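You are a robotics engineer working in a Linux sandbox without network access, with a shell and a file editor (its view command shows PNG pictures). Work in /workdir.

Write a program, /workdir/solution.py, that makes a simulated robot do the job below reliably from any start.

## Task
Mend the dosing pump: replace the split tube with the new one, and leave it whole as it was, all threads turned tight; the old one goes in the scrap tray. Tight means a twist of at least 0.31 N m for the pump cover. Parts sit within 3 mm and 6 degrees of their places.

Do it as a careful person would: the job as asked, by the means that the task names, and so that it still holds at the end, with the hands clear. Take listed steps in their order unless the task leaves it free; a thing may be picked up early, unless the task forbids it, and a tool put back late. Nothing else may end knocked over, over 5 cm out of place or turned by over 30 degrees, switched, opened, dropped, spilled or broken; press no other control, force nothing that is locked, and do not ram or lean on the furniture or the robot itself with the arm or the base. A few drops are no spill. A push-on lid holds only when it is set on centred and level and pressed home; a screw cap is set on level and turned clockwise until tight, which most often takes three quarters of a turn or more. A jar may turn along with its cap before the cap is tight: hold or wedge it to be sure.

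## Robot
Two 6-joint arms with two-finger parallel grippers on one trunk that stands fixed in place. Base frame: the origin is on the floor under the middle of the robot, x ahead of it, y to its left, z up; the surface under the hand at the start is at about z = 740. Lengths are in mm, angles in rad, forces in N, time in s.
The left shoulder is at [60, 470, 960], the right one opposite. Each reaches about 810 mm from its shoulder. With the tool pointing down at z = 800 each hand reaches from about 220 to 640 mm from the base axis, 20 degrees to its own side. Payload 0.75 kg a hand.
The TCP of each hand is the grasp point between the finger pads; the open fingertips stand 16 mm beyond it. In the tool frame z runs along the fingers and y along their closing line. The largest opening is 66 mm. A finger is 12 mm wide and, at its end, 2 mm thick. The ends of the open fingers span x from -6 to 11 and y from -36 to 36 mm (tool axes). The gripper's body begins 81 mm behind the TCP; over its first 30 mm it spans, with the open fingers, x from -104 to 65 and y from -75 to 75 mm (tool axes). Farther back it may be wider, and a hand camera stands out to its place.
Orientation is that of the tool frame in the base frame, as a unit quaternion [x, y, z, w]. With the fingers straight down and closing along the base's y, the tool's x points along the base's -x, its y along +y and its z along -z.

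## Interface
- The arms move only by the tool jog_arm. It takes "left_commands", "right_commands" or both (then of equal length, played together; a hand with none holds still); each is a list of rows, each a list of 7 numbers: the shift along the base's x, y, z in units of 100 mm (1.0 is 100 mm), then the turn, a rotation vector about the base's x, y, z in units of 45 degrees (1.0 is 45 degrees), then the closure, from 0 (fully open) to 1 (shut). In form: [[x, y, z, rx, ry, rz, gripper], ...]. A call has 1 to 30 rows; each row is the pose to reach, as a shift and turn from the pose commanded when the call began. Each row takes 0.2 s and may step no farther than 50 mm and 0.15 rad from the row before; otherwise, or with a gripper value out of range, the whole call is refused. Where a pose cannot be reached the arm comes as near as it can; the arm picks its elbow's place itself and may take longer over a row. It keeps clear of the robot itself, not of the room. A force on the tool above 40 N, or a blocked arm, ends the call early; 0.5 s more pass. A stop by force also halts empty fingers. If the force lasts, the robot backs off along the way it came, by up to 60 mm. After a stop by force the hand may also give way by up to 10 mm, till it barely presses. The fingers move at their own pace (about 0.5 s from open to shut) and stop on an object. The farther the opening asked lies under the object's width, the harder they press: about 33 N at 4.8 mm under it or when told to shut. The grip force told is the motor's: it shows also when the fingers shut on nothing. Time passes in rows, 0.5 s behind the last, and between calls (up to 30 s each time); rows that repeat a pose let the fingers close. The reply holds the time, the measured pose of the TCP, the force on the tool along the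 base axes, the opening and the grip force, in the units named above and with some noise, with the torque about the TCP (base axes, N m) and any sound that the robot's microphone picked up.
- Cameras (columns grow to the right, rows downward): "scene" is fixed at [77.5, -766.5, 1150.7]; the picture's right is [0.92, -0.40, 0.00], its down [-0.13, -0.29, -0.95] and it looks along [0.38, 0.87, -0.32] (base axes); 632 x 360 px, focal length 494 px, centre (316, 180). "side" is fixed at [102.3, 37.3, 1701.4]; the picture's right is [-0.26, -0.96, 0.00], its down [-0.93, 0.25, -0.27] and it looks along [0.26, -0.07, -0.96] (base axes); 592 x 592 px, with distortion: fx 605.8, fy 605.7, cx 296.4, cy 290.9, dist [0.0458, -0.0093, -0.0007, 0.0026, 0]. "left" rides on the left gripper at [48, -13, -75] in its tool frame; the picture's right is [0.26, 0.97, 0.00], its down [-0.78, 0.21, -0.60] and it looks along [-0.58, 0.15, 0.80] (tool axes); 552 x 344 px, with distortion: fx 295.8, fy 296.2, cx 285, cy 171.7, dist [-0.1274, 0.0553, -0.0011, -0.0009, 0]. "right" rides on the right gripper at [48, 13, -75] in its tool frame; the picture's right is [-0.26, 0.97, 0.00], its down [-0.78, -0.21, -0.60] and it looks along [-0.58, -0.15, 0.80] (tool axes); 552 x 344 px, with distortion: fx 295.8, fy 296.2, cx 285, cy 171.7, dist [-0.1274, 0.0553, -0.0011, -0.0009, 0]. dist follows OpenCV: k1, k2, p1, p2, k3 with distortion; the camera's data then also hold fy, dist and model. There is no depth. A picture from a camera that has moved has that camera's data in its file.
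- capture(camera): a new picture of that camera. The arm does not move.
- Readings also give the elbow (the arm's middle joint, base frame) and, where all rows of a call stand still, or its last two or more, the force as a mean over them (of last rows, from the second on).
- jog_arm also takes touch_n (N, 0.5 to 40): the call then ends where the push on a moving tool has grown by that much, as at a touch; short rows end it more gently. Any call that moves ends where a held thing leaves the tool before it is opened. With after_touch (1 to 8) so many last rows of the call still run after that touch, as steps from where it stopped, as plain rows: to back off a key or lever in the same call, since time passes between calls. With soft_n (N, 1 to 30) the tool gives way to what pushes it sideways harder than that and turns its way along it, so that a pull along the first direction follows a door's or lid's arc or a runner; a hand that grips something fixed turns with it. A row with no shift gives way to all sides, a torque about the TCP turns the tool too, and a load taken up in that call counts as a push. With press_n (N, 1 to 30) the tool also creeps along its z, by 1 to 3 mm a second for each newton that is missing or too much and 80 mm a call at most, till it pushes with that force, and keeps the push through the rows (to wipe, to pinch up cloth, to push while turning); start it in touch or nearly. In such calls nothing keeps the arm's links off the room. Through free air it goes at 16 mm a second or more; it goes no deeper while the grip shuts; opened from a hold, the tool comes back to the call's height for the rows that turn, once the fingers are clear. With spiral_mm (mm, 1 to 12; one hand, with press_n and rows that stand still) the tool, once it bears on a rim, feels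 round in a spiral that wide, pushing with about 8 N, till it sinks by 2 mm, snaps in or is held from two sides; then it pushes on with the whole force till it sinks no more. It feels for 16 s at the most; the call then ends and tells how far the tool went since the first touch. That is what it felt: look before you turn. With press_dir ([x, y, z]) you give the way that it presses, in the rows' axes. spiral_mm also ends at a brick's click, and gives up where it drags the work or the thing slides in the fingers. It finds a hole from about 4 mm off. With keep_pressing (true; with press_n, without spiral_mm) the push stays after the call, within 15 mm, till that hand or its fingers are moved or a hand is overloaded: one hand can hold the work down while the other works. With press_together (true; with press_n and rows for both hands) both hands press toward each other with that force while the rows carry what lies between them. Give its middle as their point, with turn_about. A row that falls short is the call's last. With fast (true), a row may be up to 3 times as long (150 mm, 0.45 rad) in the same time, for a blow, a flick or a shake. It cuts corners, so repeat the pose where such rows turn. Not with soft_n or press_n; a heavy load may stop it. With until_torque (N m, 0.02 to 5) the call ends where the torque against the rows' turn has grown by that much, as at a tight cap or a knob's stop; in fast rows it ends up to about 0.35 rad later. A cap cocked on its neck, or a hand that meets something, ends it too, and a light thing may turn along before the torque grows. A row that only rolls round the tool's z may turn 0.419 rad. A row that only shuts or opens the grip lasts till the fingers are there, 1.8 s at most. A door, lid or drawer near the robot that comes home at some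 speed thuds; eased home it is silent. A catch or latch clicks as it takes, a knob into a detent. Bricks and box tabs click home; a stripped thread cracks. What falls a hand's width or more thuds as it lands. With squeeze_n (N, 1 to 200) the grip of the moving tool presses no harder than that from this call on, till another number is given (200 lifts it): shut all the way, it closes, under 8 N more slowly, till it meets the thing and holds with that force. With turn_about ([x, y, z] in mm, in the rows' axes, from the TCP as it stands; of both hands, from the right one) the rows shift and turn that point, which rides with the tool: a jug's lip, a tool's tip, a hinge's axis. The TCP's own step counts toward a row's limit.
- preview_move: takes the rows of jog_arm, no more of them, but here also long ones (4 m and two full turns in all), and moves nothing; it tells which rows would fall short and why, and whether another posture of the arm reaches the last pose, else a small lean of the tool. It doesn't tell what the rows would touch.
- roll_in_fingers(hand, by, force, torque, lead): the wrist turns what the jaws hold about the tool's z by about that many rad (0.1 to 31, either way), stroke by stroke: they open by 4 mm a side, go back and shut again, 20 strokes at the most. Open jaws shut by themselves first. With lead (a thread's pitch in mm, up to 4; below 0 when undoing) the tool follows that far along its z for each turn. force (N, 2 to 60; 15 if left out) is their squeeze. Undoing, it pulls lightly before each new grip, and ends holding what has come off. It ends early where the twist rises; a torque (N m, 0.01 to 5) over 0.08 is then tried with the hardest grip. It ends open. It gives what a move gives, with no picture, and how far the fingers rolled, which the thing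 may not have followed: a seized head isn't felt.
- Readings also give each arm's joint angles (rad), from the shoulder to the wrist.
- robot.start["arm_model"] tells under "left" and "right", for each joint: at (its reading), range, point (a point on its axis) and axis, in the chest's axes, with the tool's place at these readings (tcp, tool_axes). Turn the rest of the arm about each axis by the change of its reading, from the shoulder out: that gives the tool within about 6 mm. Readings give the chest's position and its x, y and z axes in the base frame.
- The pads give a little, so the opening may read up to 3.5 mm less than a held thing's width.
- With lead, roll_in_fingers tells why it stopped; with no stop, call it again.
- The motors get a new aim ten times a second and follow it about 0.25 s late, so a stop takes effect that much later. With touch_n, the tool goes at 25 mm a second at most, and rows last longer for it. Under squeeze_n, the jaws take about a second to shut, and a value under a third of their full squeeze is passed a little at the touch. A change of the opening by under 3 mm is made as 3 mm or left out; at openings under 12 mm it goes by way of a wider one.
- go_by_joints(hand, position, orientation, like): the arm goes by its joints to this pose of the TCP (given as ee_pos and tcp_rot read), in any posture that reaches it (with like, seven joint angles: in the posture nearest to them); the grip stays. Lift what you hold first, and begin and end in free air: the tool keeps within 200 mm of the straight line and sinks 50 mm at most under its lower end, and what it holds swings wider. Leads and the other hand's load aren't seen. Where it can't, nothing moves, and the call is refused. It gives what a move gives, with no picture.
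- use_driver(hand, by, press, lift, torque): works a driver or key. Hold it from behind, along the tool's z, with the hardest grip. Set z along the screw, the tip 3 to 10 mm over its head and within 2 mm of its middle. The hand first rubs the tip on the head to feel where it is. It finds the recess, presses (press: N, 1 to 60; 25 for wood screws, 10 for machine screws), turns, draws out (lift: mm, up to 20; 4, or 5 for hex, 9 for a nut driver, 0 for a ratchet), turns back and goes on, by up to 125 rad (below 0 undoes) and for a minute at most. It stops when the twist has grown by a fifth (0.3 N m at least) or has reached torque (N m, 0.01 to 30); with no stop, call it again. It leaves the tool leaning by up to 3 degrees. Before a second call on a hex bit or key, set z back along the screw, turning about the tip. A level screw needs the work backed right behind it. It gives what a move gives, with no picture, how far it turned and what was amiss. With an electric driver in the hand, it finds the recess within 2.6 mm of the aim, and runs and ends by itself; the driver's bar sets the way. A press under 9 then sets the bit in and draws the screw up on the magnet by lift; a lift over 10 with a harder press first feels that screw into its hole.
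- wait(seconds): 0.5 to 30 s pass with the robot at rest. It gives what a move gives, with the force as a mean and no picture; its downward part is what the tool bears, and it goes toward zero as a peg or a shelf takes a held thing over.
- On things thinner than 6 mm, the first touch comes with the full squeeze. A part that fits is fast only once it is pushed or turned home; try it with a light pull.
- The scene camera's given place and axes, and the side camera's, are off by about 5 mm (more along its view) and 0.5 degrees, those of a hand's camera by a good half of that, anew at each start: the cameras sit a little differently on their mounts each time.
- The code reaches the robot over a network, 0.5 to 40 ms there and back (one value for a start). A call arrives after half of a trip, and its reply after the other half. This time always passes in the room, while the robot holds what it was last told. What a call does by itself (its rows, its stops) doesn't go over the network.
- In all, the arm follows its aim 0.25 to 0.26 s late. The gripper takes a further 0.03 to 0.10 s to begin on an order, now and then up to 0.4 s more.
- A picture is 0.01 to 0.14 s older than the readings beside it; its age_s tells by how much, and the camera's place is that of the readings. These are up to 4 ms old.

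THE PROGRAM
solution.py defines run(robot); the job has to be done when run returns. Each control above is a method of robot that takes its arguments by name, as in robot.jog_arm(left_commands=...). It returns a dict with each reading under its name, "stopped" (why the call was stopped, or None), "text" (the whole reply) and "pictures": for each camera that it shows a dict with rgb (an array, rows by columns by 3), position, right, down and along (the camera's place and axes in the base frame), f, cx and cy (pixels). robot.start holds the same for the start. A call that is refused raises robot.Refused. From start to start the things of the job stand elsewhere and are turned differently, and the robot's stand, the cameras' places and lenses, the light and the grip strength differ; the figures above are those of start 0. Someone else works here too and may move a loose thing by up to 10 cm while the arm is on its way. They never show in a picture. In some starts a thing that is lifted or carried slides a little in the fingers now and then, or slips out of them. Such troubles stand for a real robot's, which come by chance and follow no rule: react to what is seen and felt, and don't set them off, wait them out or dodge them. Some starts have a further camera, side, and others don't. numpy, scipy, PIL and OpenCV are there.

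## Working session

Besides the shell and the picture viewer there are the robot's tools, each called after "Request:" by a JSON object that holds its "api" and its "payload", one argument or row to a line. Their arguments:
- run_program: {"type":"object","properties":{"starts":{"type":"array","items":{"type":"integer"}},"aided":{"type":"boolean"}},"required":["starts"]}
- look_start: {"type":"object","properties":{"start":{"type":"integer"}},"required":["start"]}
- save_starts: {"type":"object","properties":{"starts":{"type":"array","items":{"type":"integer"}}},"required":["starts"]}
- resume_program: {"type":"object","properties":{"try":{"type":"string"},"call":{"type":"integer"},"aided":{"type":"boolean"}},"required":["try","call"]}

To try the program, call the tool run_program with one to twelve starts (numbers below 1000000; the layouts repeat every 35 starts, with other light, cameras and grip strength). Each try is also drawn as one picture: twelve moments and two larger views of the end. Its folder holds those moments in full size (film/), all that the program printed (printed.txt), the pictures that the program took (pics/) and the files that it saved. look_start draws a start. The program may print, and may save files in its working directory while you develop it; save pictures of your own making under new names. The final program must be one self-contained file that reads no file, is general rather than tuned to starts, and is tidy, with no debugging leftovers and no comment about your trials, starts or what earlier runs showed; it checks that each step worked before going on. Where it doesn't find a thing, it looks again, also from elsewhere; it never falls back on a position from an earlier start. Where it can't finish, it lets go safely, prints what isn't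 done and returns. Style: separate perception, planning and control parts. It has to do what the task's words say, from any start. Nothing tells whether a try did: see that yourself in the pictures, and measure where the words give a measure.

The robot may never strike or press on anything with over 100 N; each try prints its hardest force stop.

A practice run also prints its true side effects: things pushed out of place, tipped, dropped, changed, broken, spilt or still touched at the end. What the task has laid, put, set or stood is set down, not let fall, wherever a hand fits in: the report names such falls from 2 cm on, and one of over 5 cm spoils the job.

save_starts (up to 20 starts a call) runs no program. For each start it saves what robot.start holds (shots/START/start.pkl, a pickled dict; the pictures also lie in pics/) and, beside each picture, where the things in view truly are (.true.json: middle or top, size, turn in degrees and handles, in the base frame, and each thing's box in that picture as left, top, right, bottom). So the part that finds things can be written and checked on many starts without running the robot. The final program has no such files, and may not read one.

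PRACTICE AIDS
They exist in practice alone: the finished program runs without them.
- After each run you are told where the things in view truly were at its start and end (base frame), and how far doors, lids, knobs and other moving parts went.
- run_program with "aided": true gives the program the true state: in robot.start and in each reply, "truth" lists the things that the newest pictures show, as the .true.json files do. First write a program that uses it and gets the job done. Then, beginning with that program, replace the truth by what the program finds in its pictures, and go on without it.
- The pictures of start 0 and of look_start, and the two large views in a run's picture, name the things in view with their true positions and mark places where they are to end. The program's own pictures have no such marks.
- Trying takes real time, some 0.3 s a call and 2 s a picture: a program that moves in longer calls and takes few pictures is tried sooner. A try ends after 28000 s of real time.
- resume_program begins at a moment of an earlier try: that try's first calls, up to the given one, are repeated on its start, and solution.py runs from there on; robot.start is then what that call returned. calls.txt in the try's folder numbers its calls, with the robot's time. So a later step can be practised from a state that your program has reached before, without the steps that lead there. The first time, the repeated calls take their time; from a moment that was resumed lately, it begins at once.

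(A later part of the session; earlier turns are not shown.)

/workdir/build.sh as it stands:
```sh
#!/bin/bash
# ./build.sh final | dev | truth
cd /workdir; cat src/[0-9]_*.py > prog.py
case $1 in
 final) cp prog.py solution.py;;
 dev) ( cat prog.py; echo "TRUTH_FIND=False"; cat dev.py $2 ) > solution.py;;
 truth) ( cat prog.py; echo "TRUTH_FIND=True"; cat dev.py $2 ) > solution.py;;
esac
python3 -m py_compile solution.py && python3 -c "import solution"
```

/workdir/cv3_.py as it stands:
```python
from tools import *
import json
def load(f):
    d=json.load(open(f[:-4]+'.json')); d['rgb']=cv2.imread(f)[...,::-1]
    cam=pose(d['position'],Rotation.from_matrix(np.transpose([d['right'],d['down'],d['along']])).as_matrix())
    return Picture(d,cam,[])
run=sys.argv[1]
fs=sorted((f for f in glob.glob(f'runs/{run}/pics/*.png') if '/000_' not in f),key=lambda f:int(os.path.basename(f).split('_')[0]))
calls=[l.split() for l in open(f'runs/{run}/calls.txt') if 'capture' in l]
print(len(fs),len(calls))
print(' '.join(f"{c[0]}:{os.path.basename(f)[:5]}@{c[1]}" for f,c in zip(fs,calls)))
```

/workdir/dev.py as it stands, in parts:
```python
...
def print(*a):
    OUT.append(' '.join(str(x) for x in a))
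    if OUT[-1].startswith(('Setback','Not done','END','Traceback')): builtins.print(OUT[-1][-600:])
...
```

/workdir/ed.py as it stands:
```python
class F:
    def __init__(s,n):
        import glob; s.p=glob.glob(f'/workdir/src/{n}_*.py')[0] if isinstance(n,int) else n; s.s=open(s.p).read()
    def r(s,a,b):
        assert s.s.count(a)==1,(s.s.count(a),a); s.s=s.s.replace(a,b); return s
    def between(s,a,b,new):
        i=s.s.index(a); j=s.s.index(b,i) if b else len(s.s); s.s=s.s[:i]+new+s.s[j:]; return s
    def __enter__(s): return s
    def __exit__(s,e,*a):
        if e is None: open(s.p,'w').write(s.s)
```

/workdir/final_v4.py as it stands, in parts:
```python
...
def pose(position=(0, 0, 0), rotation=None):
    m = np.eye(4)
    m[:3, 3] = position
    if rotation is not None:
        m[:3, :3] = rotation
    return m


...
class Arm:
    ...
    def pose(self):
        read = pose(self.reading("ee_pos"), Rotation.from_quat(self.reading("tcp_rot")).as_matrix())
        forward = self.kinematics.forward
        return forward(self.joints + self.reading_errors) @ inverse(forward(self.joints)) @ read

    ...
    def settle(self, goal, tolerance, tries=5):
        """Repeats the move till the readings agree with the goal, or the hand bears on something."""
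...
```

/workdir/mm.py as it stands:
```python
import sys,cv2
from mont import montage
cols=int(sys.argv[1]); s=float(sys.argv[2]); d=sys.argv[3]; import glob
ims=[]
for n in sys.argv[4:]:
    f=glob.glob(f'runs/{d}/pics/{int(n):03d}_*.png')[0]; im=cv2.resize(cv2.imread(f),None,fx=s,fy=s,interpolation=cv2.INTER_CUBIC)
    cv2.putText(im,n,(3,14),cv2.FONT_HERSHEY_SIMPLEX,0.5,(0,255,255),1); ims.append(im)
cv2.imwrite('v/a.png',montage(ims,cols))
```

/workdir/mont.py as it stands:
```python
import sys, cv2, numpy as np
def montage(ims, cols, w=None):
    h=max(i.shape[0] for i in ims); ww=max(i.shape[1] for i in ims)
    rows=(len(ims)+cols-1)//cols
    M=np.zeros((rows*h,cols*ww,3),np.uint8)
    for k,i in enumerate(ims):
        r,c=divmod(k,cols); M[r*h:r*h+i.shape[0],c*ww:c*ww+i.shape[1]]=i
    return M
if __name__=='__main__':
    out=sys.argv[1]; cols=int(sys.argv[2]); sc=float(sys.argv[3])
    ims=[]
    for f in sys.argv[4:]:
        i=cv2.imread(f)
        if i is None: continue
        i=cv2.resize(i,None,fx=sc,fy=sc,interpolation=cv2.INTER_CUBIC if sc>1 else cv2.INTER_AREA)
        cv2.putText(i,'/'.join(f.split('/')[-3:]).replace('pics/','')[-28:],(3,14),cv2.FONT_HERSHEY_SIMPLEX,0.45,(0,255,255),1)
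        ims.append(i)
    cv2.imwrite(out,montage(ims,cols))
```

View /workdir/runs/061_start195/film.png

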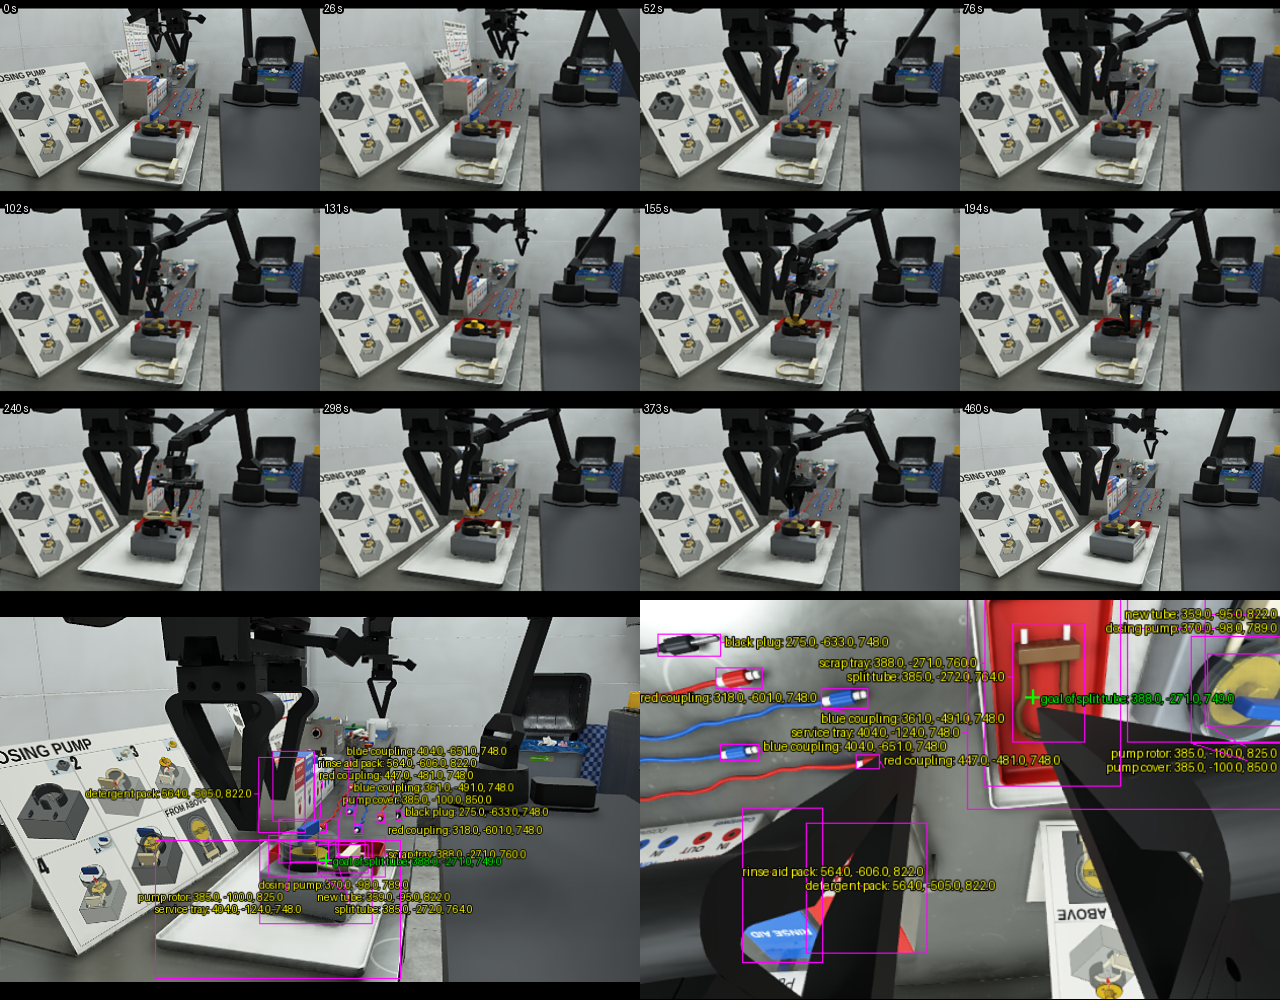

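Request:
{"api": "resume_program", "payload": {
  "try": "061_start195",
  "call": 317
}}

```text
start 195: the program ran to its end; ended at 445 s after 0 calls; force stops 1, the hardest at 40 N; side effects: pump cover is still touched; picture: runs/064_start195/film.png
truly, at the start (base frame, mm): dosing pump middle [369.0, -96.0, 789.0], turned -95.0 degrees; new tube middle [343.0, 39.0, 760.0], turned -92.0 degrees; pump rotor middle [384.0, -97.0, 825.0], turned -95.0 degrees; pump cover middle [384.0, -97.0, 849.0], turned -95.0 degrees; split tube middle [357.0, -95.0, 822.0], turned -95.0 degrees; scrap tray top [387.0, -271.0, 749.0], turned -92.0 degrees; detergent pack middle [564.0, -505.0, 822.0], turned -90.0 degrees; red coupling middle [447.0, -481.0, 748.0], turned 0.0 degrees; scrap tray middle [387.0, -271.0, 760.0], turned -92.0 degrees; blue coupling middle [361.0, -491.0, 748.0], turned 0.0 degrees; rinse aid pack middle [564.0, -606.0, 822.0], turned -90.0 degrees; service tray middle [403.0, -124.0, 748.0], turned -92.0 degrees; red coupling middle [318.0, -601.0, 748.0], turned 0.0 degrees; blue coupling middle [404.0, -651.0, 748.0], turned 0.0 degrees; black plug middle [275.0, -633.0, 748.0], turned 180.0 degrees
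truly, at the end (base frame, mm): dosing pump middle [371.0, -97.0, 789.0], turned -96.0 degrees; new tube middle [359.0, -95.0, 822.0], turned -96.0 degrees; pump rotor middle [385.0, -98.0, 825.0], turned -97.0 degrees; pump cover middle [385.0, -98.0, 850.0], turned -50.0 degrees; split tube middle [385.0, -273.0, 764.0], turned -93.0 degrees; scrap tray top [388.0, -271.0, 749.0], turned -92.0 degrees; service tray middle [404.0, -124.0, 748.0], turned -92.0 degrees; scrap tray middle [388.0, -271.0, 760.0], turned -92.0 degrees; pump leaflet middle [705.0, -90.0, 873.0], turned -98.0 degrees; red coupling middle [447.0, -481.0, 748.0], turned 0.0 degrees; blue coupling middle [361.0, -491.0, 748.0], turned 0.0 degrees; detergent pack middle [564.0, -505.0, 822.0], turned -90.0 degrees
None
left_ee_pos [307.4, 360.2, 1032.1]
left_ft_force [3.3, -0.5, 1.1]
left_moment [0.04, 0.07, -0.05]
left_width 66.0
left_joint angles [0.459, -0.3, 0.0, 1.981, -0.056, 1.442, 0.456]
right_ee_pos [383.0, -97.7, 873.3]
right_ft_force [1.5, 2.5, -0.1]
```

Request:
{"api": "resume_program", "payload": {
  "try": "061_start195",
  "call": 318
}}

```text
start 195: the program ran to its end; ended at 450 s after 0 calls; force stops 0; side effects: pump cover is still touched; picture: runs/065_start195/film.png
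truly, at the start (base frame, mm): dosing pump middle [369.0, -96.0, 789.0], turned -95.0 degrees; new tube middle [343.0, 39.0, 760.0], turned -92.0 degrees; pump rotor middle [384.0, -97.0, 825.0], turned -95.0 degrees; pump cover middle [384.0, -97.0, 849.0], turned -95.0 degrees; split tube middle [357.0, -95.0, 822.0], turned -95.0 degrees; scrap tray top [387.0, -271.0, 749.0], turned -92.0 degrees; detergent pack middle [564.0, -505.0, 822.0], turned -90.0 degrees; red coupling middle [447.0, -481.0, 748.0], turned 0.0 degrees; scrap tray middle [387.0, -271.0, 760.0], turned -92.0 degrees; blue coupling middle [361.0, -491.0, 748.0], turned 0.0 degrees; rinse aid pack middle [564.0, -606.0, 822.0], turned -90.0 degrees; service tray middle [403.0, -124.0, 748.0], turned -92.0 degrees; red coupling middle [318.0, -601.0, 748.0], turned 0.0 degrees; blue coupling middle [404.0, -651.0, 748.0], turned 0.0 degrees; black plug middle [275.0, -633.0, 748.0], turned 180.0 degrees
truly, at the end (base frame, mm): dosing pump middle [370.0, -98.0, 789.0], turned -101.0 degrees; new tube middle [359.0, -95.0, 822.0], turned -100.0 degrees; pump rotor middle [385.0, -100.0, 825.0], turned -101.0 degrees; pump cover middle [385.0, -100.0, 850.0], turned -103.0 degrees; split tube middle [385.0, -272.0, 764.0], turned -93.0 degrees; service tray middle [404.0, -124.0, 748.0], turned -92.0 degrees; scrap tray middle [388.0, -271.0, 760.0], turned -92.0 degrees; pump leaflet middle [705.0, -90.0, 873.0], turned -98.0 degrees; red coupling middle [447.0, -481.0, 748.0], turned 0.0 degrees; blue coupling middle [361.0, -491.0, 748.0], turned 0.0 degrees; detergent pack middle [564.0, -505.0, 822.0], turned -90.0 degrees
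stopped in row 15 (right hand): the torque grew by the amount asked; the commanded pose is now the measured one
left_ee_pos [307.4, 360.2, 1032.1]
left_ft_force [3.3, -0.5, 1.1]
left_moment [0.04, 0.07, -0.05]
left_width 66.0
left_joint angles [0.459, -0.3, 0.0, 1.981, -0.056, 1.442, 0.456]
right_ee_pos [383.0, -98.7, 872.8]
right_ft_force [2.2, 1.6, 0.3]
```

```bash
cd /workdir && cat > solution.py <<'EOF'
def run(robot):
    s = robot.start
    print(s.get("stopped"))
    for k in ("right_ee_pos", "right_ft_force", "right_moment"):
        print(k, s.get(k))
EOF
python3 cv3_.py 061_start187 | tail -1 | tr ' ' '\n' | tail -22 | tr '\n' ' '; L=$(ls runs/061_start187/pics/*.png | xargs -n1 basename | cut -d_ -f1 | sort -n | tail -18 | head -12 | tr '\n' ' '); python3 mm.py 4 0.6 061_start187 $L
```

```text
235:271_r@336.1 236:272_r@336.4 239:275_r@339.4 242:278_r@344.7 245:282_r@347.6 250:287_r@356.7 253:290_r@362.0 256:294_r@365.5 258:296_r@370.3 261:299_r@376.6 264:302_r@379.5 274:313_r@392.9 277:316_r@395.4 281:320_r@399.1 283:322_r@400.4 288:327_r@405.1 291:331_r@407.4 297:337_r@415.4 300:340_r@422.7 305:346_r@429.3 321:363_r@461.2 326:368_r@466.5 
```

Request:
{"api": "resume_program", "payload": {
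  "try": "061_start195",
  "call": 319
}}

```text
start 195: the program ran to its end; ended at 451 s after 0 calls; force stops 0; side effects: pump cover is still touched; picture: runs/066_start195/film.png
truly, at the start (base frame, mm): dosing pump middle [369.0, -96.0, 789.0], turned -95.0 degrees; new tube middle [343.0, 39.0, 760.0], turned -92.0 degrees; pump rotor middle [384.0, -97.0, 825.0], turned -95.0 degrees; pump cover middle [384.0, -97.0, 849.0], turned -95.0 degrees; split tube middle [357.0, -95.0, 822.0], turned -95.0 degrees; scrap tray top [387.0, -271.0, 749.0], turned -92.0 degrees; detergent pack middle [564.0, -505.0, 822.0], turned -90.0 degrees; red coupling middle [447.0, -481.0, 748.0], turned 0.0 degrees; scrap tray middle [387.0, -271.0, 760.0], turned -92.0 degrees; blue coupling middle [361.0, -491.0, 748.0], turned 0.0 degrees; rinse aid pack middle [564.0, -606.0, 822.0], turned -90.0 degrees; service tray middle [403.0, -124.0, 748.0], turned -92.0 degrees; red coupling middle [318.0, -601.0, 748.0], turned 0.0 degrees; blue coupling middle [404.0, -651.0, 748.0], turned 0.0 degrees; black plug middle [275.0, -633.0, 748.0], turned 180.0 degrees
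truly, at the end (base frame, mm): dosing pump middle [370.0, -98.0, 789.0], turned -101.0 degrees; new tube middle [359.0, -95.0, 822.0], turned -100.0 degrees; pump rotor middle [385.0, -100.0, 825.0], turned -101.0 degrees; pump cover middle [385.0, -100.0, 850.0], turned -103.0 degrees; split tube middle [385.0, -272.0, 764.0], turned -93.0 degrees; service tray middle [404.0, -124.0, 748.0], turned -92.0 degrees; scrap tray middle [388.0, -271.0, 760.0], turned -92.0 degrees; pump leaflet middle [705.0, -90.0, 873.0], turned -98.0 degrees; red coupling middle [447.0, -481.0, 748.0], turned 0.0 degrees; blue coupling middle [361.0, -491.0, 748.0], turned 0.0 degrees; detergent pack middle [564.0, -505.0, 822.0], turned -90.0 degrees
None
right_ee_pos [382.8, -98.8, 872.7]
right_ft_force [1.1, -0.8, 0.4]
right_moment [0.09, 0.12, 0.61]
```

View /workdir/v/a.png

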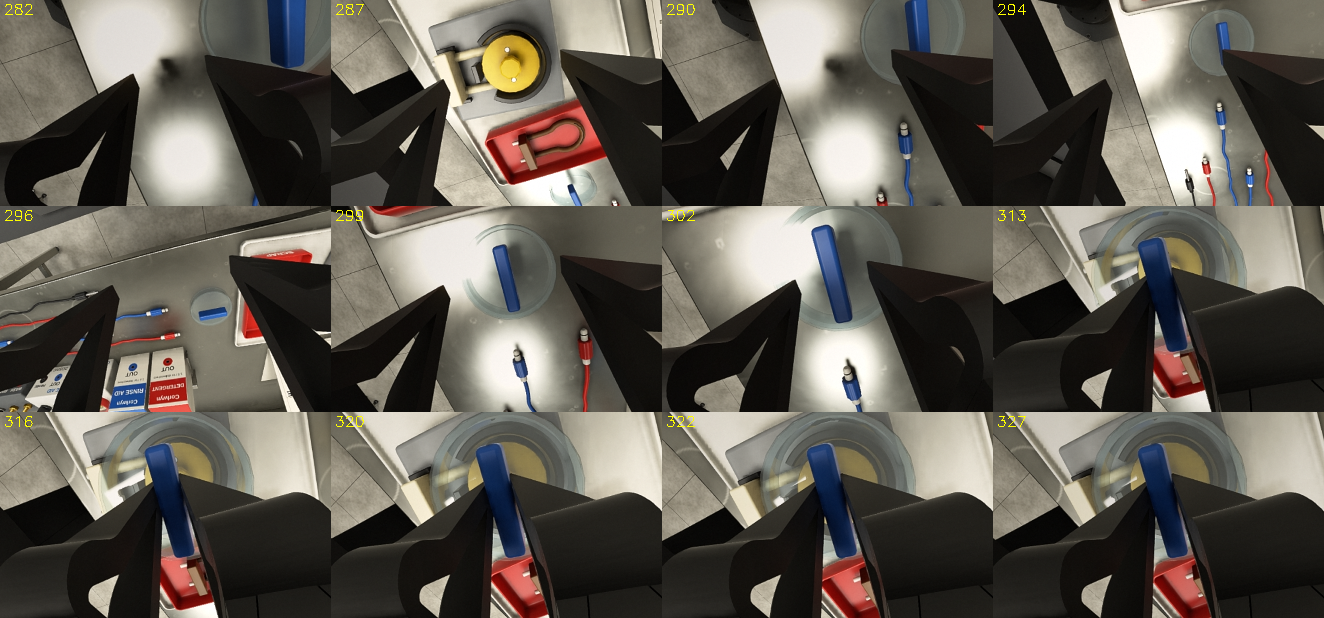

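```bash
cd /workdir && cat > /tmp/e.py <<'EOF'
from ed import F
with F(5) as f:
    f.r('''FARTHER = pose((40, 0, -90)) ''','''BRINK = pose((0, 0, -7))        # from a grip back to where a gentle last step begins
FARTHER = pose((40, 0, -90)) ''')
    f.r('''        arm.settle(poses[part] @ hold, 1.0, tries=4)
''','''        arm.settle(poses[part] @ hold @ BRINK, 2.0, tries=1)
        arm.settle(poses[part] @ hold, 1.0, tries=4)
''')
EOF
PYTHONPATH=. python3 /tmp/e.py && ./build.sh final && cp solution.py final_v5.py && diff final_v4.py final_v5.py
```

```text
1213a1214
> BRINK = pose((0, 0, -7))        # from a grip back to where a gentle last step begins
1359a1361
>         arm.settle(poses[part] @ hold @ BRINK, 2.0, tries=1)
```

Request:
{"api": "run_program", "payload": {
  "starts": [199,200,201,202,203,204,205,206,207,208,209,211]
}}

```text
start 199: the program ran to its end; ended at 468 s after 267 calls; force stops 0; side effects: none; picture: runs/067_start199/film.png
truly, at the start (base frame, mm): dosing pump middle [394.0, 79.0, 789.0], turned -97.0 degrees; new tube middle [446.0, 244.0, 760.0], turned 63.0 degrees; pump rotor middle [409.0, 77.0, 825.0], turned -97.0 degrees; pump cover middle [409.0, 77.0, 849.0], turned -97.0 degrees; split tube middle [382.0, 80.0, 822.0], turned -97.0 degrees; scrap tray top [410.0, -72.0, 749.0], turned -91.0 degrees; scrap tray middle [410.0, -72.0, 760.0], turned -91.0 degrees; service tray middle [422.0, 76.0, 748.0], turned -91.0 degrees; blue coupling middle [361.0, -341.0, 748.0], turned 0.0 degrees; red coupling middle [447.0, -331.0, 748.0], turned 0.0 degrees; pump leaflet middle [703.0, 125.0, 873.0], turned -93.0 degrees; detergent pack middle [565.0, -354.0, 822.0], turned -90.0 degrees
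truly, at the end (base frame, mm): dosing pump middle [394.0, 79.0, 789.0], turned -97.0 degrees; new tube middle [446.0, 243.0, 760.0], turned 62.0 degrees; pump rotor middle [401.0, 213.0, 767.0], turned -85.0 degrees; pump cover middle [303.0, 383.0, 763.0], turned 91.0 degrees; split tube middle [383.0, 81.0, 826.0], turned -104.0 degrees; scrap tray top [410.0, -72.0, 749.0], turned -91.0 degrees; blue coupling middle [361.0, -341.0, 748.0], turned 0.0 degrees; red coupling middle [318.0, -451.0, 748.0], turned 0.0 degrees; black plug middle [275.0, -483.0, 748.0], turned -180.0 degrees; red coupling middle [447.0, -331.0, 748.0], turned 0.0 degrees; blue coupling middle [404.0, -501.0, 748.0], turned 0.0 degrees; detergent pack middle [565.0, -354.0, 822.0], turned -90.0 degrees; rinse aid pack middle [565.0, -455.0, 822.0], turned -90.0 degrees; blue hose middle [362.0, -575.0, 744.0]; red hose middle [447.0, -565.0, 744.0]; scrap tray middle [410.0, -72.0, 760.0], turned -91.0 degrees
Done: find the parts.
Done: take the cover off.
Setback: the rotor slipped out of the fingers.
Setback: the rotor slipped out of the fingers.
Setback: the rotor keeps moving.
Setback: the rotor keeps moving.
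Not done: take the rotor out.
Not done: put the split tube in the scrap tray.
Not done: fit the new tube.
Not done: fit the rotor.
Not done: screw the cover on tight.

start 200: the program ran to its end; ended at 487 s after 336 calls; force stops 0; side effects: none; picture: runs/067_start200/film.png
truly, at the start (base frame, mm): dosing pump middle [392.0, -18.0, 789.0], turned -99.0 degrees; new tube middle [337.0, 109.0, 760.0], turned -88.0 degrees; pump rotor middle [407.0, -21.0, 825.0], turned -99.0 degrees; pump cover middle [407.0, -21.0, 849.0], turned -99.0 degrees; split tube middle [380.0, -16.0, 822.0], turned -99.0 degrees; scrap tray top [406.0, -197.0, 749.0], turned -88.0 degrees; scrap tray middle [406.0, -197.0, 760.0], turned -88.0 degrees; service tray middle [411.0, -49.0, 748.0], turned -88.0 degrees; blue coupling middle [361.0, -391.0, 748.0], turned 0.0 degrees; red coupling middle [447.0, -381.0, 748.0], turned 0.0 degrees; detergent pack middle [564.0, -404.0, 822.0], turned -90.0 degrees; pump leaflet middle [720.0, -34.0, 873.0], turned -89.0 degrees
truly, at the end (base frame, mm): dosing pump middle [393.0, -19.0, 789.0], turned -99.0 degrees; new tube middle [383.0, -17.0, 822.0], turned -99.0 degrees; pump rotor middle [408.0, -21.0, 825.0], turned -97.0 degrees; pump cover middle [408.0, -21.0, 850.0], turned 77.0 degrees; split tube middle [404.0, -201.0, 764.0], turned -88.0 degrees; scrap tray top [407.0, -197.0, 749.0], turned -88.0 degrees; blue coupling middle [361.0, -391.0, 748.0], turned 0.0 degrees; red coupling middle [447.0, -381.0, 748.0], turned 0.0 degrees; red coupling middle [318.0, -501.0, 748.0], turned 0.0 degrees; scrap tray middle [407.0, -197.0, 760.0], turned -88.0 degrees; detergent pack middle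 [564.0, -404.0, 822.0], turned -90.0 degrees; black plug middle [275.0, -533.0, 748.0], turned 180.0 degrees; blue coupling middle [404.0, -551.0, 748.0], turned 0.0 degrees; rinse aid pack middle [564.0, -505.0, 822.0], turned -90.0 degrees; blue hose middle [362.0, -625.0, 744.0]; red hose middle [447.0, -615.0, 744.0]
Done: find the parts.
Done: take the cover off.
Done: take the rotor out.
Done: put the split tube in the scrap tray.
Setback: the new tube is not where it was.
Done: fit the new tube.
Done: fit the rotor.
Done: screw the cover on tight.

start 201: the program ran to its end; ended at 548 s after 392 calls; force stops 0; side effects: none; picture: runs/067_start201/film.png
truly, at the start (base frame, mm): dosing pump middle [369.0, 68.0, 789.0], turned -79.0 degrees; new tube middle [353.0, 235.0, 760.0], turned -87.0 degrees; pump rotor middle [384.0, 71.0, 825.0], turned -79.0 degrees; pump cover middle [384.0, 71.0, 849.0], turned -79.0 degrees; split tube middle [357.0, 66.0, 822.0], turned -79.0 degrees; scrap tray top [400.0, -92.0, 749.0], turned -87.0 degrees; scrap tray middle [400.0, -92.0, 760.0], turned -87.0 degrees; service tray middle [402.0, 56.0, 748.0], turned -87.0 degrees; pump leaflet middle [691.0, 158.0, 873.0], turned -85.0 degrees; blue coupling middle [361.0, -341.0, 748.0], turned 0.0 degrees; red coupling middle [447.0, -331.0, 748.0], turned 0.0 degrees; detergent pack middle [564.0, -355.0, 822.0], turned -90.0 degrees
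truly, at the end (base frame, mm): dosing pump middle [371.0, 66.0, 789.0], turned -78.0 degrees; new tube middle [361.0, 64.0, 822.0], turned -78.0 degrees; pump rotor middle [386.0, 69.0, 825.0], turned -77.0 degrees; pump cover middle [386.0, 69.0, 850.0], turned -80.0 degrees; split tube middle [400.0, -97.0, 764.0], turned -87.0 degrees; scrap tray top [402.0, -94.0, 749.0], turned -87.0 degrees; blue coupling middle [361.0, -341.0, 748.0], turned 0.0 degrees; red coupling middle [318.0, -451.0, 748.0], turned 0.0 degrees; black plug middle [275.0, -483.0, 748.0], turned 180.0 degrees; red coupling middle [447.0, -331.0, 748.0], turned 0.0 degrees; blue coupling middle [404.0, -501.0, 748.0], turned 0.0 degrees; detergent pack middle [564.0, -355.0, 822.0], turned -90.0 degrees; rinse aid pack middle [564.0, -456.0, 822.0], turned -90.0 degrees; blue hose middle [362.0, -575.0, 744.0]; red hose middle [447.0, -565.0, 744.0]; scrap tray middle [402.0, -94.0, 760.0], turned -87.0 degrees
Done: find the parts.
Setback: the cover slipped out of the fingers.
Setback: the fingers missed the cover.
Done: take the cover off.
Done: take the rotor out.
Done: put the split tube in the scrap tray.
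Done: fit the new tube.
Done: fit the rotor.
Done: screw the cover on tight.

start 202: the program ran to its end; ended at 481 s after 337 calls; force stops 0; side effects: none; picture: runs/067_start202/film.png
truly, at the start (base frame, mm): dosing pump middle [437.0, 87.0, 789.0], turned -87.0 degrees; new tube middle [422.0, 260.0, 760.0], turned -104.0 degrees; pump rotor middle [452.0, 88.0, 825.0], turned -87.0 degrees; pump cover middle [452.0, 88.0, 849.0], turned -87.0 degrees; split tube middle [424.0, 86.0, 822.0], turned -87.0 degrees; scrap tray top [395.0, -55.0, 749.0], turned -90.0 degrees; scrap tray middle [395.0, -55.0, 760.0], turned -90.0 degrees; service tray middle [406.0, 93.0, 748.0], turned -90.0 degrees; blue coupling middle [361.0, -341.0, 748.0], turned 0.0 degrees; red coupling middle [447.0, -331.0, 748.0], turned 0.0 degrees; detergent pack middle [564.0, -355.0, 822.0], turned -90.0 degrees; pump leaflet middle [724.0, 132.0, 873.0], turned -79.0 degrees
truly, at the end (base frame, mm): dosing pump middle [437.0, 84.0, 789.0], turned -89.0 degrees; new tube middle [426.0, 83.0, 822.0], turned -88.0 degrees; pump rotor middle [452.0, 84.0, 825.0], turned -86.0 degrees; pump cover middle [452.0, 84.0, 850.0], turned -85.0 degrees; split tube middle [401.0, -54.0, 764.0], turned -91.0 degrees; scrap tray top [396.0, -56.0, 749.0], turned -90.0 degrees; blue coupling middle [361.0, -341.0, 748.0], turned 0.0 degrees; red coupling middle [318.0, -451.0, 748.0], turned 0.0 degrees; black plug middle [275.0, -483.0, 748.0], turned 180.0 degrees; red coupling middle [447.0, -331.0, 748.0], turned 0.0 degrees; detergent pack middle [564.0, -355.0, 822.0], turned -90.0 degrees; blue coupling middle [404.0, -501.0, 748.0], turned 0.0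 degrees; rinse aid pack middle [564.0, -456.0, 822.0], turned -90.0 degrees; blue hose middle [362.0, -575.0, 744.0]; red hose middle [447.0, -565.0, 744.0]; service tray middle [407.0, 92.0, 748.0], turned -90.0 degrees
Done: find the parts.
Done: take the cover off.
Done: take the rotor out.
Done: put the split tube in the scrap tray.
Done: fit the new tube.
Done: fit the rotor.
Done: screw the cover on tight.

start 203: the program ran to its end; ended at 501 s after 343 calls; force stops 0; side effects: none; picture: runs/067_start203/film.png
truly, at the start (base frame, mm): dosing pump middle [472.0, 53.0, 789.0], turned -107.0 degrees; new tube middle [445.0, 208.0, 760.0], turned -93.0 degrees; pump rotor middle [486.0, 49.0, 825.0], turned -107.0 degrees; pump cover middle [486.0, 49.0, 849.0], turned -107.0 degrees; split tube middle [460.0, 56.0, 822.0], turned -107.0 degrees; scrap tray top [487.0, -102.0, 749.0], turned -93.0 degrees; scrap tray middle [487.0, -102.0, 760.0], turned -93.0 degrees; service tray middle [504.0, 45.0, 748.0], turned -93.0 degrees; blue coupling middle [461.0, -341.0, 748.0], turned 0.0 degrees; red coupling middle [547.0, -331.0, 748.0], turned 0.0 degrees; red coupling middle [418.0, -451.0, 748.0], turned 0.0 degrees; detergent pack middle [664.0, -355.0, 822.0], turned -90.0 degrees
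truly, at the end (base frame, mm): dosing pump middle [474.0, 51.0, 789.0], turned -107.0 degrees; new tube middle [464.0, 54.0, 822.0], turned -106.0 degrees; pump rotor middle [488.0, 46.0, 825.0], turned -106.0 degrees; pump cover middle [488.0, 47.0, 850.0], turned -105.0 degrees; split tube middle [490.0, -103.0, 764.0], turned -93.0 degrees; scrap tray top [488.0, -104.0, 749.0], turned -93.0 degrees; red coupling middle [418.0, -451.0, 748.0], turned 0.0 degrees; blue coupling middle [461.0, -341.0, 748.0], turned 0.0 degrees; black plug middle [375.0, -483.0, 748.0], turned 180.0 degrees; red coupling middle [547.0, -331.0, 748.0], turned 0.0 degrees; blue coupling middle [504.0, -501.0, 748.0], turned 0.0 degrees; blue hose middle [462.0, -575.0, 744.0]; scrap tray middle [488.0, -104.0, 760.0], turned -93.0 degrees; detergent pack middle [664.0, -355.0, 822.0], turned -90.0 degrees; rinse aid pack middle [664.0, -456.0, 822.0], turned -90.0 degrees; red hose middle [547.0, -565.0, 744.0]
Done: find the parts.
Done: take the cover off.
Done: take the rotor out.
Done: put the split tube in the scrap tray.
Done: fit the new tube.
Done: fit the rotor.
Done: screw the cover on tight.

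start 204: the program ran to its end; ended at 550 s after 365 calls; force stops 0; side effects: none; picture: runs/067_start204/film.png
truly, at the start (base frame, mm): dosing pump middle [470.0, 42.0, 789.0], turned -90.0 degrees; new tube middle [451.0, 172.0, 760.0], turned -89.0 degrees; pump rotor middle [485.0, 42.0, 825.0], turned -90.0 degrees; pump cover middle [485.0, 42.0, 849.0], turned -90.0 degrees; split tube middle [458.0, 42.0, 822.0], turned -90.0 degrees; scrap tray top [512.0, -135.0, 749.0], turned -89.0 degrees; scrap tray middle [512.0, -135.0, 760.0], turned -89.0 degrees; service tray middle [520.0, 13.0, 748.0], turned -89.0 degrees; blue coupling middle [461.0, -391.0, 748.0], turned 0.0 degrees
truly, at the end (base frame, mm): dosing pump middle [472.0, 41.0, 789.0], turned -90.0 degrees; new tube middle [462.0, 41.0, 822.0], turned -90.0 degrees; pump rotor middle [487.0, 41.0, 825.0], turned -88.0 degrees; pump cover middle [487.0, 41.0, 850.0], turned -84.0 degrees; split tube middle [511.0, -137.0, 764.0], turned -90.0 degrees; scrap tray top [513.0, -136.0, 749.0], turned -89.0 degrees; blue coupling middle [461.0, -391.0, 748.0], turned 0.0 degrees; red coupling middle [418.0, -501.0, 748.0], turned 0.0 degrees; black plug middle [375.0, -533.0, 748.0], turned 180.0 degrees; red coupling middle [547.0, -381.0, 748.0], turned 0.0 degrees; blue coupling middle [504.0, -551.0, 748.0], turned 0.0 degrees; scrap tray middle [513.0, -136.0, 760.0], turned -89.0 degrees; blue hose middle [462.0, -625.0, 744.0]; detergent pack middle [664.0, -404.0, 822.0], turned -90.0 degrees
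Done: find the parts.
Done: take the cover off.
Done: take the rotor out.
Done: put the split tube in the scrap tray.
Done: fit the new tube.
Setback: the rotor is not where it was.
Done: fit the rotor.
Done: screw the cover on tight.

start 205: the program ran to its end; ended at 454 s after 313 calls; force stops 0; side effects: none; picture: runs/067_start205/film.png
truly, at the start (base frame, mm): dosing pump middle [428.0, -54.0, 789.0], turned -92.0 degrees; new tube middle [383.0, 75.0, 760.0], turned -89.0 degrees; pump rotor middle [443.0, -54.0, 825.0], turned -92.0 degrees; pump cover middle [443.0, -54.0, 849.0], turned -92.0 degrees; split tube middle [415.0, -53.0, 822.0], turned -92.0 degrees; scrap tray top [448.0, -232.0, 749.0], turned -89.0 degrees; service tray middle [454.0, -83.0, 748.0], turned -89.0 degrees; scrap tray middle [448.0, -232.0, 760.0], turned -89.0 degrees; blue coupling middle [411.0, -441.0, 748.0], turned 0.0 degrees
truly, at the end (base frame, mm): dosing pump middle [428.0, -54.0, 789.0], turned -92.0 degrees; new tube middle [418.0, -53.0, 822.0], turned -93.0 degrees; pump rotor middle [443.0, -54.0, 825.0], turned -90.0 degrees; pump cover middle [443.0, -54.0, 850.0], turned -94.0 degrees; split tube middle [450.0, -231.0, 764.0], turned -89.0 degrees; scrap tray top [448.0, -231.0, 749.0], turned -89.0 degrees; blue coupling middle [411.0, -441.0, 748.0], turned 0.0 degrees; scrap tray middle [448.0, -231.0, 760.0], turned -89.0 degrees; red coupling middle [497.0, -431.0, 748.0], turned 0.0 degrees; red coupling middle [368.0, -551.0, 748.0], turned 0.0 degrees; black plug middle [325.0, -583.0, 748.0], turned 180.0 degrees; detergent pack middle [614.0, -454.0, 822.0], turned -90.0 degrees; blue coupling middle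 [454.0, -601.0, 748.0], turned 0.0 degrees; service tray middle [455.0, -83.0, 748.0], turned -89.0 degrees; rinse aid pack middle [614.0, -555.0, 822.0], turned -90.0 degrees; blue hose middle [412.0, -675.0, 744.0]
Done: find the parts.
Done: take the cover off.
Done: take the rotor out.
Done: put the split tube in the scrap tray.
Done: fit the new tube.
Done: fit the rotor.
Done: screw the cover on tight.

start 206: the program ran to its end; ended at 497 s after 347 calls; force stops 0; side effects: none; picture: runs/067_start206/film.png
truly, at the start (base frame, mm): dosing pump middle [409.0, 33.0, 789.0], turned -100.0 degrees; new tube middle [349.0, 175.0, 760.0], turned -93.0 degrees; pump rotor middle [424.0, 30.0, 825.0], turned -100.0 degrees; pump cover middle [424.0, 30.0, 849.0], turned -100.0 degrees; split tube middle [397.0, 35.0, 822.0], turned -100.0 degrees; scrap tray top [389.0, -135.0, 749.0], turned -93.0 degrees; scrap tray middle [389.0, -135.0, 760.0], turned -93.0 degrees; service tray middle [407.0, 12.0, 748.0], turned -93.0 degrees; blue coupling middle [361.0, -391.0, 748.0], turned 0.0 degrees; red coupling middle [447.0, -381.0, 748.0], turned 0.0 degrees; detergent pack middle [565.0, -404.0, 822.0], turned -90.0 degrees; pump leaflet middle [715.0, 55.0, 873.0], turned -89.0 degrees
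truly, at the end (base frame, mm): dosing pump middle [410.0, 31.0, 789.0], turned -101.0 degrees; new tube middle [400.0, 33.0, 822.0], turned -100.0 degrees; pump rotor middle [425.0, 29.0, 825.0], turned -99.0 degrees; pump cover middle [425.0, 28.0, 850.0], turned -99.0 degrees; split tube middle [389.0, -137.0, 764.0], turned -93.0 degrees; scrap tray top [390.0, -136.0, 749.0], turned -93.0 degrees; blue coupling middle [361.0, -391.0, 748.0], turned 0.0 degrees; red coupling middle [318.0, -501.0, 748.0], turned 0.0 degrees; red coupling middle [447.0, -381.0, 748.0], turned 0.0 degrees; black plug middle [275.0, -533.0, 748.0], turned -180.0 degrees; detergent pack middle [565.0, -404.0, 822.0], turned -90.0 degrees; scrap tray middle [390.0, -136.0, 760.0], turned -93.0 degrees; blue coupling middle [404.0, -551.0, 748.0], turned 0.0 degrees; rinse aid pack middle [565.0, -505.0, 822.0], turned -90.0 degrees; blue hose middle [362.0, -625.0, 744.0]; red hose middle [447.0, -615.0, 744.0]
Done: find the parts.
Done: take the cover off.
Done: take the rotor out.
Done: put the split tube in the scrap tray.
Done: fit the new tube.
Done: fit the rotor.
Done: screw the cover on tight.

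start 207: the program ran to its end; ended at 535 s after 376 calls; force stops 0; side effects: none; picture: runs/067_start207/film.png
truly, at the start (base frame, mm): dosing pump middle [418.0, 6.0, 789.0], turned -89.0 degrees; new tube middle [328.0, 132.0, 760.0], turned -87.0 degrees; pump rotor middle [433.0, 6.0, 825.0], turned -89.0 degrees; pump cover middle [433.0, 6.0, 849.0], turned -89.0 degrees; split tube middle [406.0, 6.0, 822.0], turned -89.0 degrees; scrap tray top [403.0, -172.0, 749.0], turned -87.0 degrees; scrap tray middle [403.0, -172.0, 760.0], turned -87.0 degrees; service tray middle [404.0, -23.0, 748.0], turned -87.0 degrees; pump leaflet middle [685.0, -14.0, 873.0], turned -87.0 degrees; blue coupling middle [361.0, -491.0, 748.0], turned 0.0 degrees; red coupling middle [447.0, -481.0, 748.0], turned 0.0 degrees
truly, at the end (base frame, mm): dosing pump middle [420.0, 4.0, 789.0], turned -90.0 degrees; new tube middle [409.0, 4.0, 822.0], turned -89.0 degrees; pump rotor middle [435.0, 4.0, 825.0], turned -88.0 degrees; pump cover middle [435.0, 4.0, 850.0], turned -83.0 degrees; split tube middle [405.0, -176.0, 764.0], turned -87.0 degrees; scrap tray top [404.0, -173.0, 749.0], turned -87.0 degrees; blue coupling middle [361.0, -491.0, 748.0], turned 0.0 degrees; scrap tray middle [404.0, -173.0, 760.0], turned -87.0 degrees; red coupling middle [447.0, -481.0, 748.0], turned 0.0 degrees; detergent pack middle [564.0, -505.0, 822.0], turned -90.0 degrees; red coupling middle [318.0, -601.0, 748.0], turned 0.0 degrees; black plug middle [275.0, -633.0, 748.0], turned 180.0 degrees; rinse aid pack middle [564.0, -606.0, 822.0], turned -90.0 degrees; blue coupling middle [404.0, -651.0, 748.0], turned 0.0 degrees; service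 tray middle [405.0, -25.0, 748.0], turned -87.0 degrees
Done: find the parts.
Done: take the cover off.
Done: take the rotor out.
Done: put the split tube in the scrap tray.
Done: fit the new tube.
Done: fit the rotor.
Done: screw the cover on tight.

start 208: the program ran to its end; ended at 480 s after 340 calls; force stops 0; side effects: none; picture: runs/067_start208/film.png
truly, at the start (base frame, mm): dosing pump middle [395.0, 121.0, 789.0], turned -80.0 degrees; new tube middle [334.0, 271.0, 760.0], turned -91.0 degrees; pump rotor middle [410.0, 124.0, 825.0], turned -80.0 degrees; pump cover middle [410.0, 124.0, 849.0], turned -80.0 degrees; split tube middle [383.0, 119.0, 822.0], turned -80.0 degrees; scrap tray top [388.0, -38.0, 749.0], turned -91.0 degrees; scrap tray middle [388.0, -38.0, 760.0], turned -91.0 degrees; service tray middle [400.0, 110.0, 748.0], turned -91.0 degrees; blue coupling middle [361.0, -341.0, 748.0], turned 0.0 degrees; red coupling middle [447.0, -331.0, 748.0], turned 0.0 degrees; pump leaflet middle [711.0, 88.0, 873.0], turned -99.0 degrees; detergent pack middle [565.0, -354.0, 822.0], turned -90.0 degrees
truly, at the end (base frame, mm): dosing pump middle [397.0, 120.0, 789.0], turned -80.0 degrees; new tube middle [386.0, 118.0, 822.0], turned -80.0 degrees; pump rotor middle [411.0, 123.0, 825.0], turned -80.0 degrees; pump cover middle [411.0, 122.0, 850.0], turned -77.0 degrees; split tube middle [390.0, -38.0, 764.0], turned -90.0 degrees; scrap tray top [389.0, -39.0, 749.0], turned -91.0 degrees; blue coupling middle [361.0, -341.0, 748.0], turned 0.0 degrees; red coupling middle [318.0, -451.0, 748.0], turned 0.0 degrees; red coupling middle [447.0, -331.0, 748.0], turned 0.0 degrees; black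 plug middle [275.0, -483.0, 748.0], turned -180.0 degrees; detergent pack middle [565.0, -354.0, 822.0], turned -90.0 degrees; blue coupling middle [404.0, -501.0, 748.0], turned 0.0 degrees; rinse aid pack middle [565.0, -455.0, 822.0], turned -90.0 degrees; blue hose middle [362.0, -575.0, 744.0]; service tray middle [401.0, 109.0, 748.0], turned -91.0 degrees; red hose middle [447.0, -565.0, 744.0]
Done: find the parts.
Done: take the cover off.
Done: take the rotor out.
Done: put the split tube in the scrap tray.
Done: fit the new tube.
Done: fit the rotor.
Done: screw the cover on tight.

start 209: the program ran to its end; ended at 593 s after 413 calls; force stops 0; side effects: none; picture: runs/067_start209/film.png
truly, at the start (base frame, mm): dosing pump middle [422.0, -14.0, 789.0], turned -95.0 degrees; new tube middle [340.0, 153.0, 760.0], turned -92.0 degrees; pump rotor middle [437.0, -16.0, 825.0], turned -95.0 degrees; pump cover middle [437.0, -16.0, 849.0], turned -95.0 degrees; split tube middle [409.0, -13.0, 822.0], turned -95.0 degrees; scrap tray top [389.0, -157.0, 749.0], turned -92.0 degrees; scrap tray middle [389.0, -157.0, 760.0], turned -92.0 degrees; service tray middle [403.0, -9.0, 748.0], turned -92.0 degrees; blue coupling middle [361.0, -391.0, 748.0], turned 0.0 degrees; red coupling middle [447.0, -381.0, 748.0], turned 0.0 degrees; detergent pack middle [564.0, -404.0, 822.0], turned -90.0 degrees
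truly, at the end (base frame, mm): dosing pump middle [408.0, -28.0, 789.0], turned -87.0 degrees; new tube middle [397.0, -29.0, 822.0], turned -86.0 degrees; pump rotor middle [423.0, -27.0, 825.0], turned -82.0 degrees; pump cover middle [423.0, -27.0, 850.0], turned -88.0 degrees; split tube middle [389.0, -158.0, 764.0], turned -92.0 degrees; scrap tray top [390.0, -156.0, 749.0], turned -91.0 degrees; blue coupling middle [361.0, -391.0, 748.0], turned 0.0 degrees; red coupling middle [447.0, -381.0, 748.0], turned 0.0 degrees; red coupling middle [318.0, -501.0, 748.0], turned 0.0 degrees; detergent pack middle [564.0, -404.0, 822.0], turned -90.0 degrees; black plug middle [275.0, -533.0, 748.0], turned 180.0 degrees; scrap tray middle [390.0, -156.0, 760.0], turned -91.0 degrees; blue coupling middle [404.0, -551.0, 748.0], turned 0.0 degrees; rinse aid pack middle [564.0, -505.0, 822.0], turned -90.0 degrees; blue hose middle [362.0, -625.0, 744.0]; red hose middle [447.0, -615.0, 744.0]
Done: find the parts.
Done: take the cover off.
Done: take the rotor out.
Done: put the split tube in the scrap tray.
Done: fit the new tube.
Done: fit the rotor.
Done: screw the cover on tight.

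start 211: the program ran to its end; ended at 633 s after 434 calls; force stops 0; side effects: none; picture: runs/067_start211/film.png
truly, at the start (base frame, mm): dosing pump middle [433.0, -14.0, 789.0], turned -95.0 degrees; new tube middle [373.0, 136.0, 760.0], turned -90.0 degrees; pump rotor middle [448.0, -15.0, 825.0], turned -95.0 degrees; pump cover middle [448.0, -15.0, 849.0], turned -95.0 degrees; split tube middle [420.0, -13.0, 822.0], turned -95.0 degrees; scrap tray top [429.0, -172.0, 749.0], turned -90.0 degrees; scrap tray middle [429.0, -172.0, 760.0], turned -90.0 degrees; service tray middle [440.0, -24.0, 748.0], turned -90.0 degrees; blue coupling middle [411.0, -441.0, 748.0], turned 0.0 degrees
truly, at the end (base frame, mm): dosing pump middle [428.0, -31.0, 789.0], turned -96.0 degrees; new tube middle [417.0, -30.0, 822.0], turned -95.0 degrees; pump rotor middle [443.0, -32.0, 825.0], turned -90.0 degrees; pump cover middle [443.0, -32.0, 850.0], turned -97.0 degrees; split tube middle [428.0, -175.0, 764.0], turned -91.0 degrees; scrap tray top [431.0, -172.0, 749.0], turned -90.0 degrees; blue coupling middle [411.0, -441.0, 748.0], turned 0.0 degrees; red coupling middle [497.0, -431.0, 748.0], turned 0.0 degrees; red coupling middle [368.0, -551.0, 748.0], turned 0.0 degrees; scrap tray middle [431.0, -172.0, 760.0], turned -90.0 degrees; black plug middle [325.0, -583.0, 748.0], turned 180.0 degrees; detergent pack middle [614.0, -454.0, 822.0], turned -90.0 degrees; blue coupling middle [454.0, -601.0, 748.0], turned 0.0 degrees; rinse aid pack middle [614.0, -555.0, 822.0], turned -90.0 degrees; blue hose middle [412.0, -675.0, 744.0]
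Done: find the parts.
Done: take the cover off.
Done: take the rotor out.
Done: put the split tube in the scrap tray.
Done: fit the new tube.
Done: fit the rotor.
Done: screw the cover on tight.
```

```bash
cd /workdir && python3 cv3_.py 067_start199 | tail -1 | tr ' ' '\n' | sed -n 20,80p | tr '\n' ' '; L=$(ls runs/067_start199/pics/*.png | xargs -n1 basename | cut -d_ -f1 | sort -n | awk '$1>100' | head -20 | tr '\n' ' '); python3 mm.py 5 0.5 067_start199 $L
```

```text
80:101_l@134.4 83:105_l@140.7 86:108_l@143.8 97:121_l@158.7 106:131_l@173.2 108:133_l@175.1 111:137_l@180.4 115:141_l@185.8 118:145_l@188.8 133:162_l@209.6 142:172_l@224.6 144:174_l@226.5 146:176_l@231.3 148:178_l@234.8 150:181_l@240.8 153:184_l@249.4 157:189_l@254.6 160:192_l@261.6 163:196_l@268.3 167:200_l@273.9 170:203_l@280.9 173:207_l@287.8 177:211_l@293.5 180:214_l@300.6 183:218_l@307.5 187:222_l@313.1 190:225_l@320.3 193:229_l@327.3 197:233_l@332.9 200:236_l@340.1 203:240_l@343.9 205:242_l@345.8 208:245_l@352.9 212:249_l@358.5 215:253_l@365.8 218:256_l@373.0 222:260_l@378.6 225:264_l@385.8 228:267_l@392.8 232:271_l@398.4 235:274_l@405.5 238:278_l@412.4 242:282_l@418.1 245:285_l@425.2 248:288_l@432.1 252:293_l@437.6 255:296_l@444.8 258:299_l@451.7 262:303_l@457.3 265:307_l@464.5 
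```

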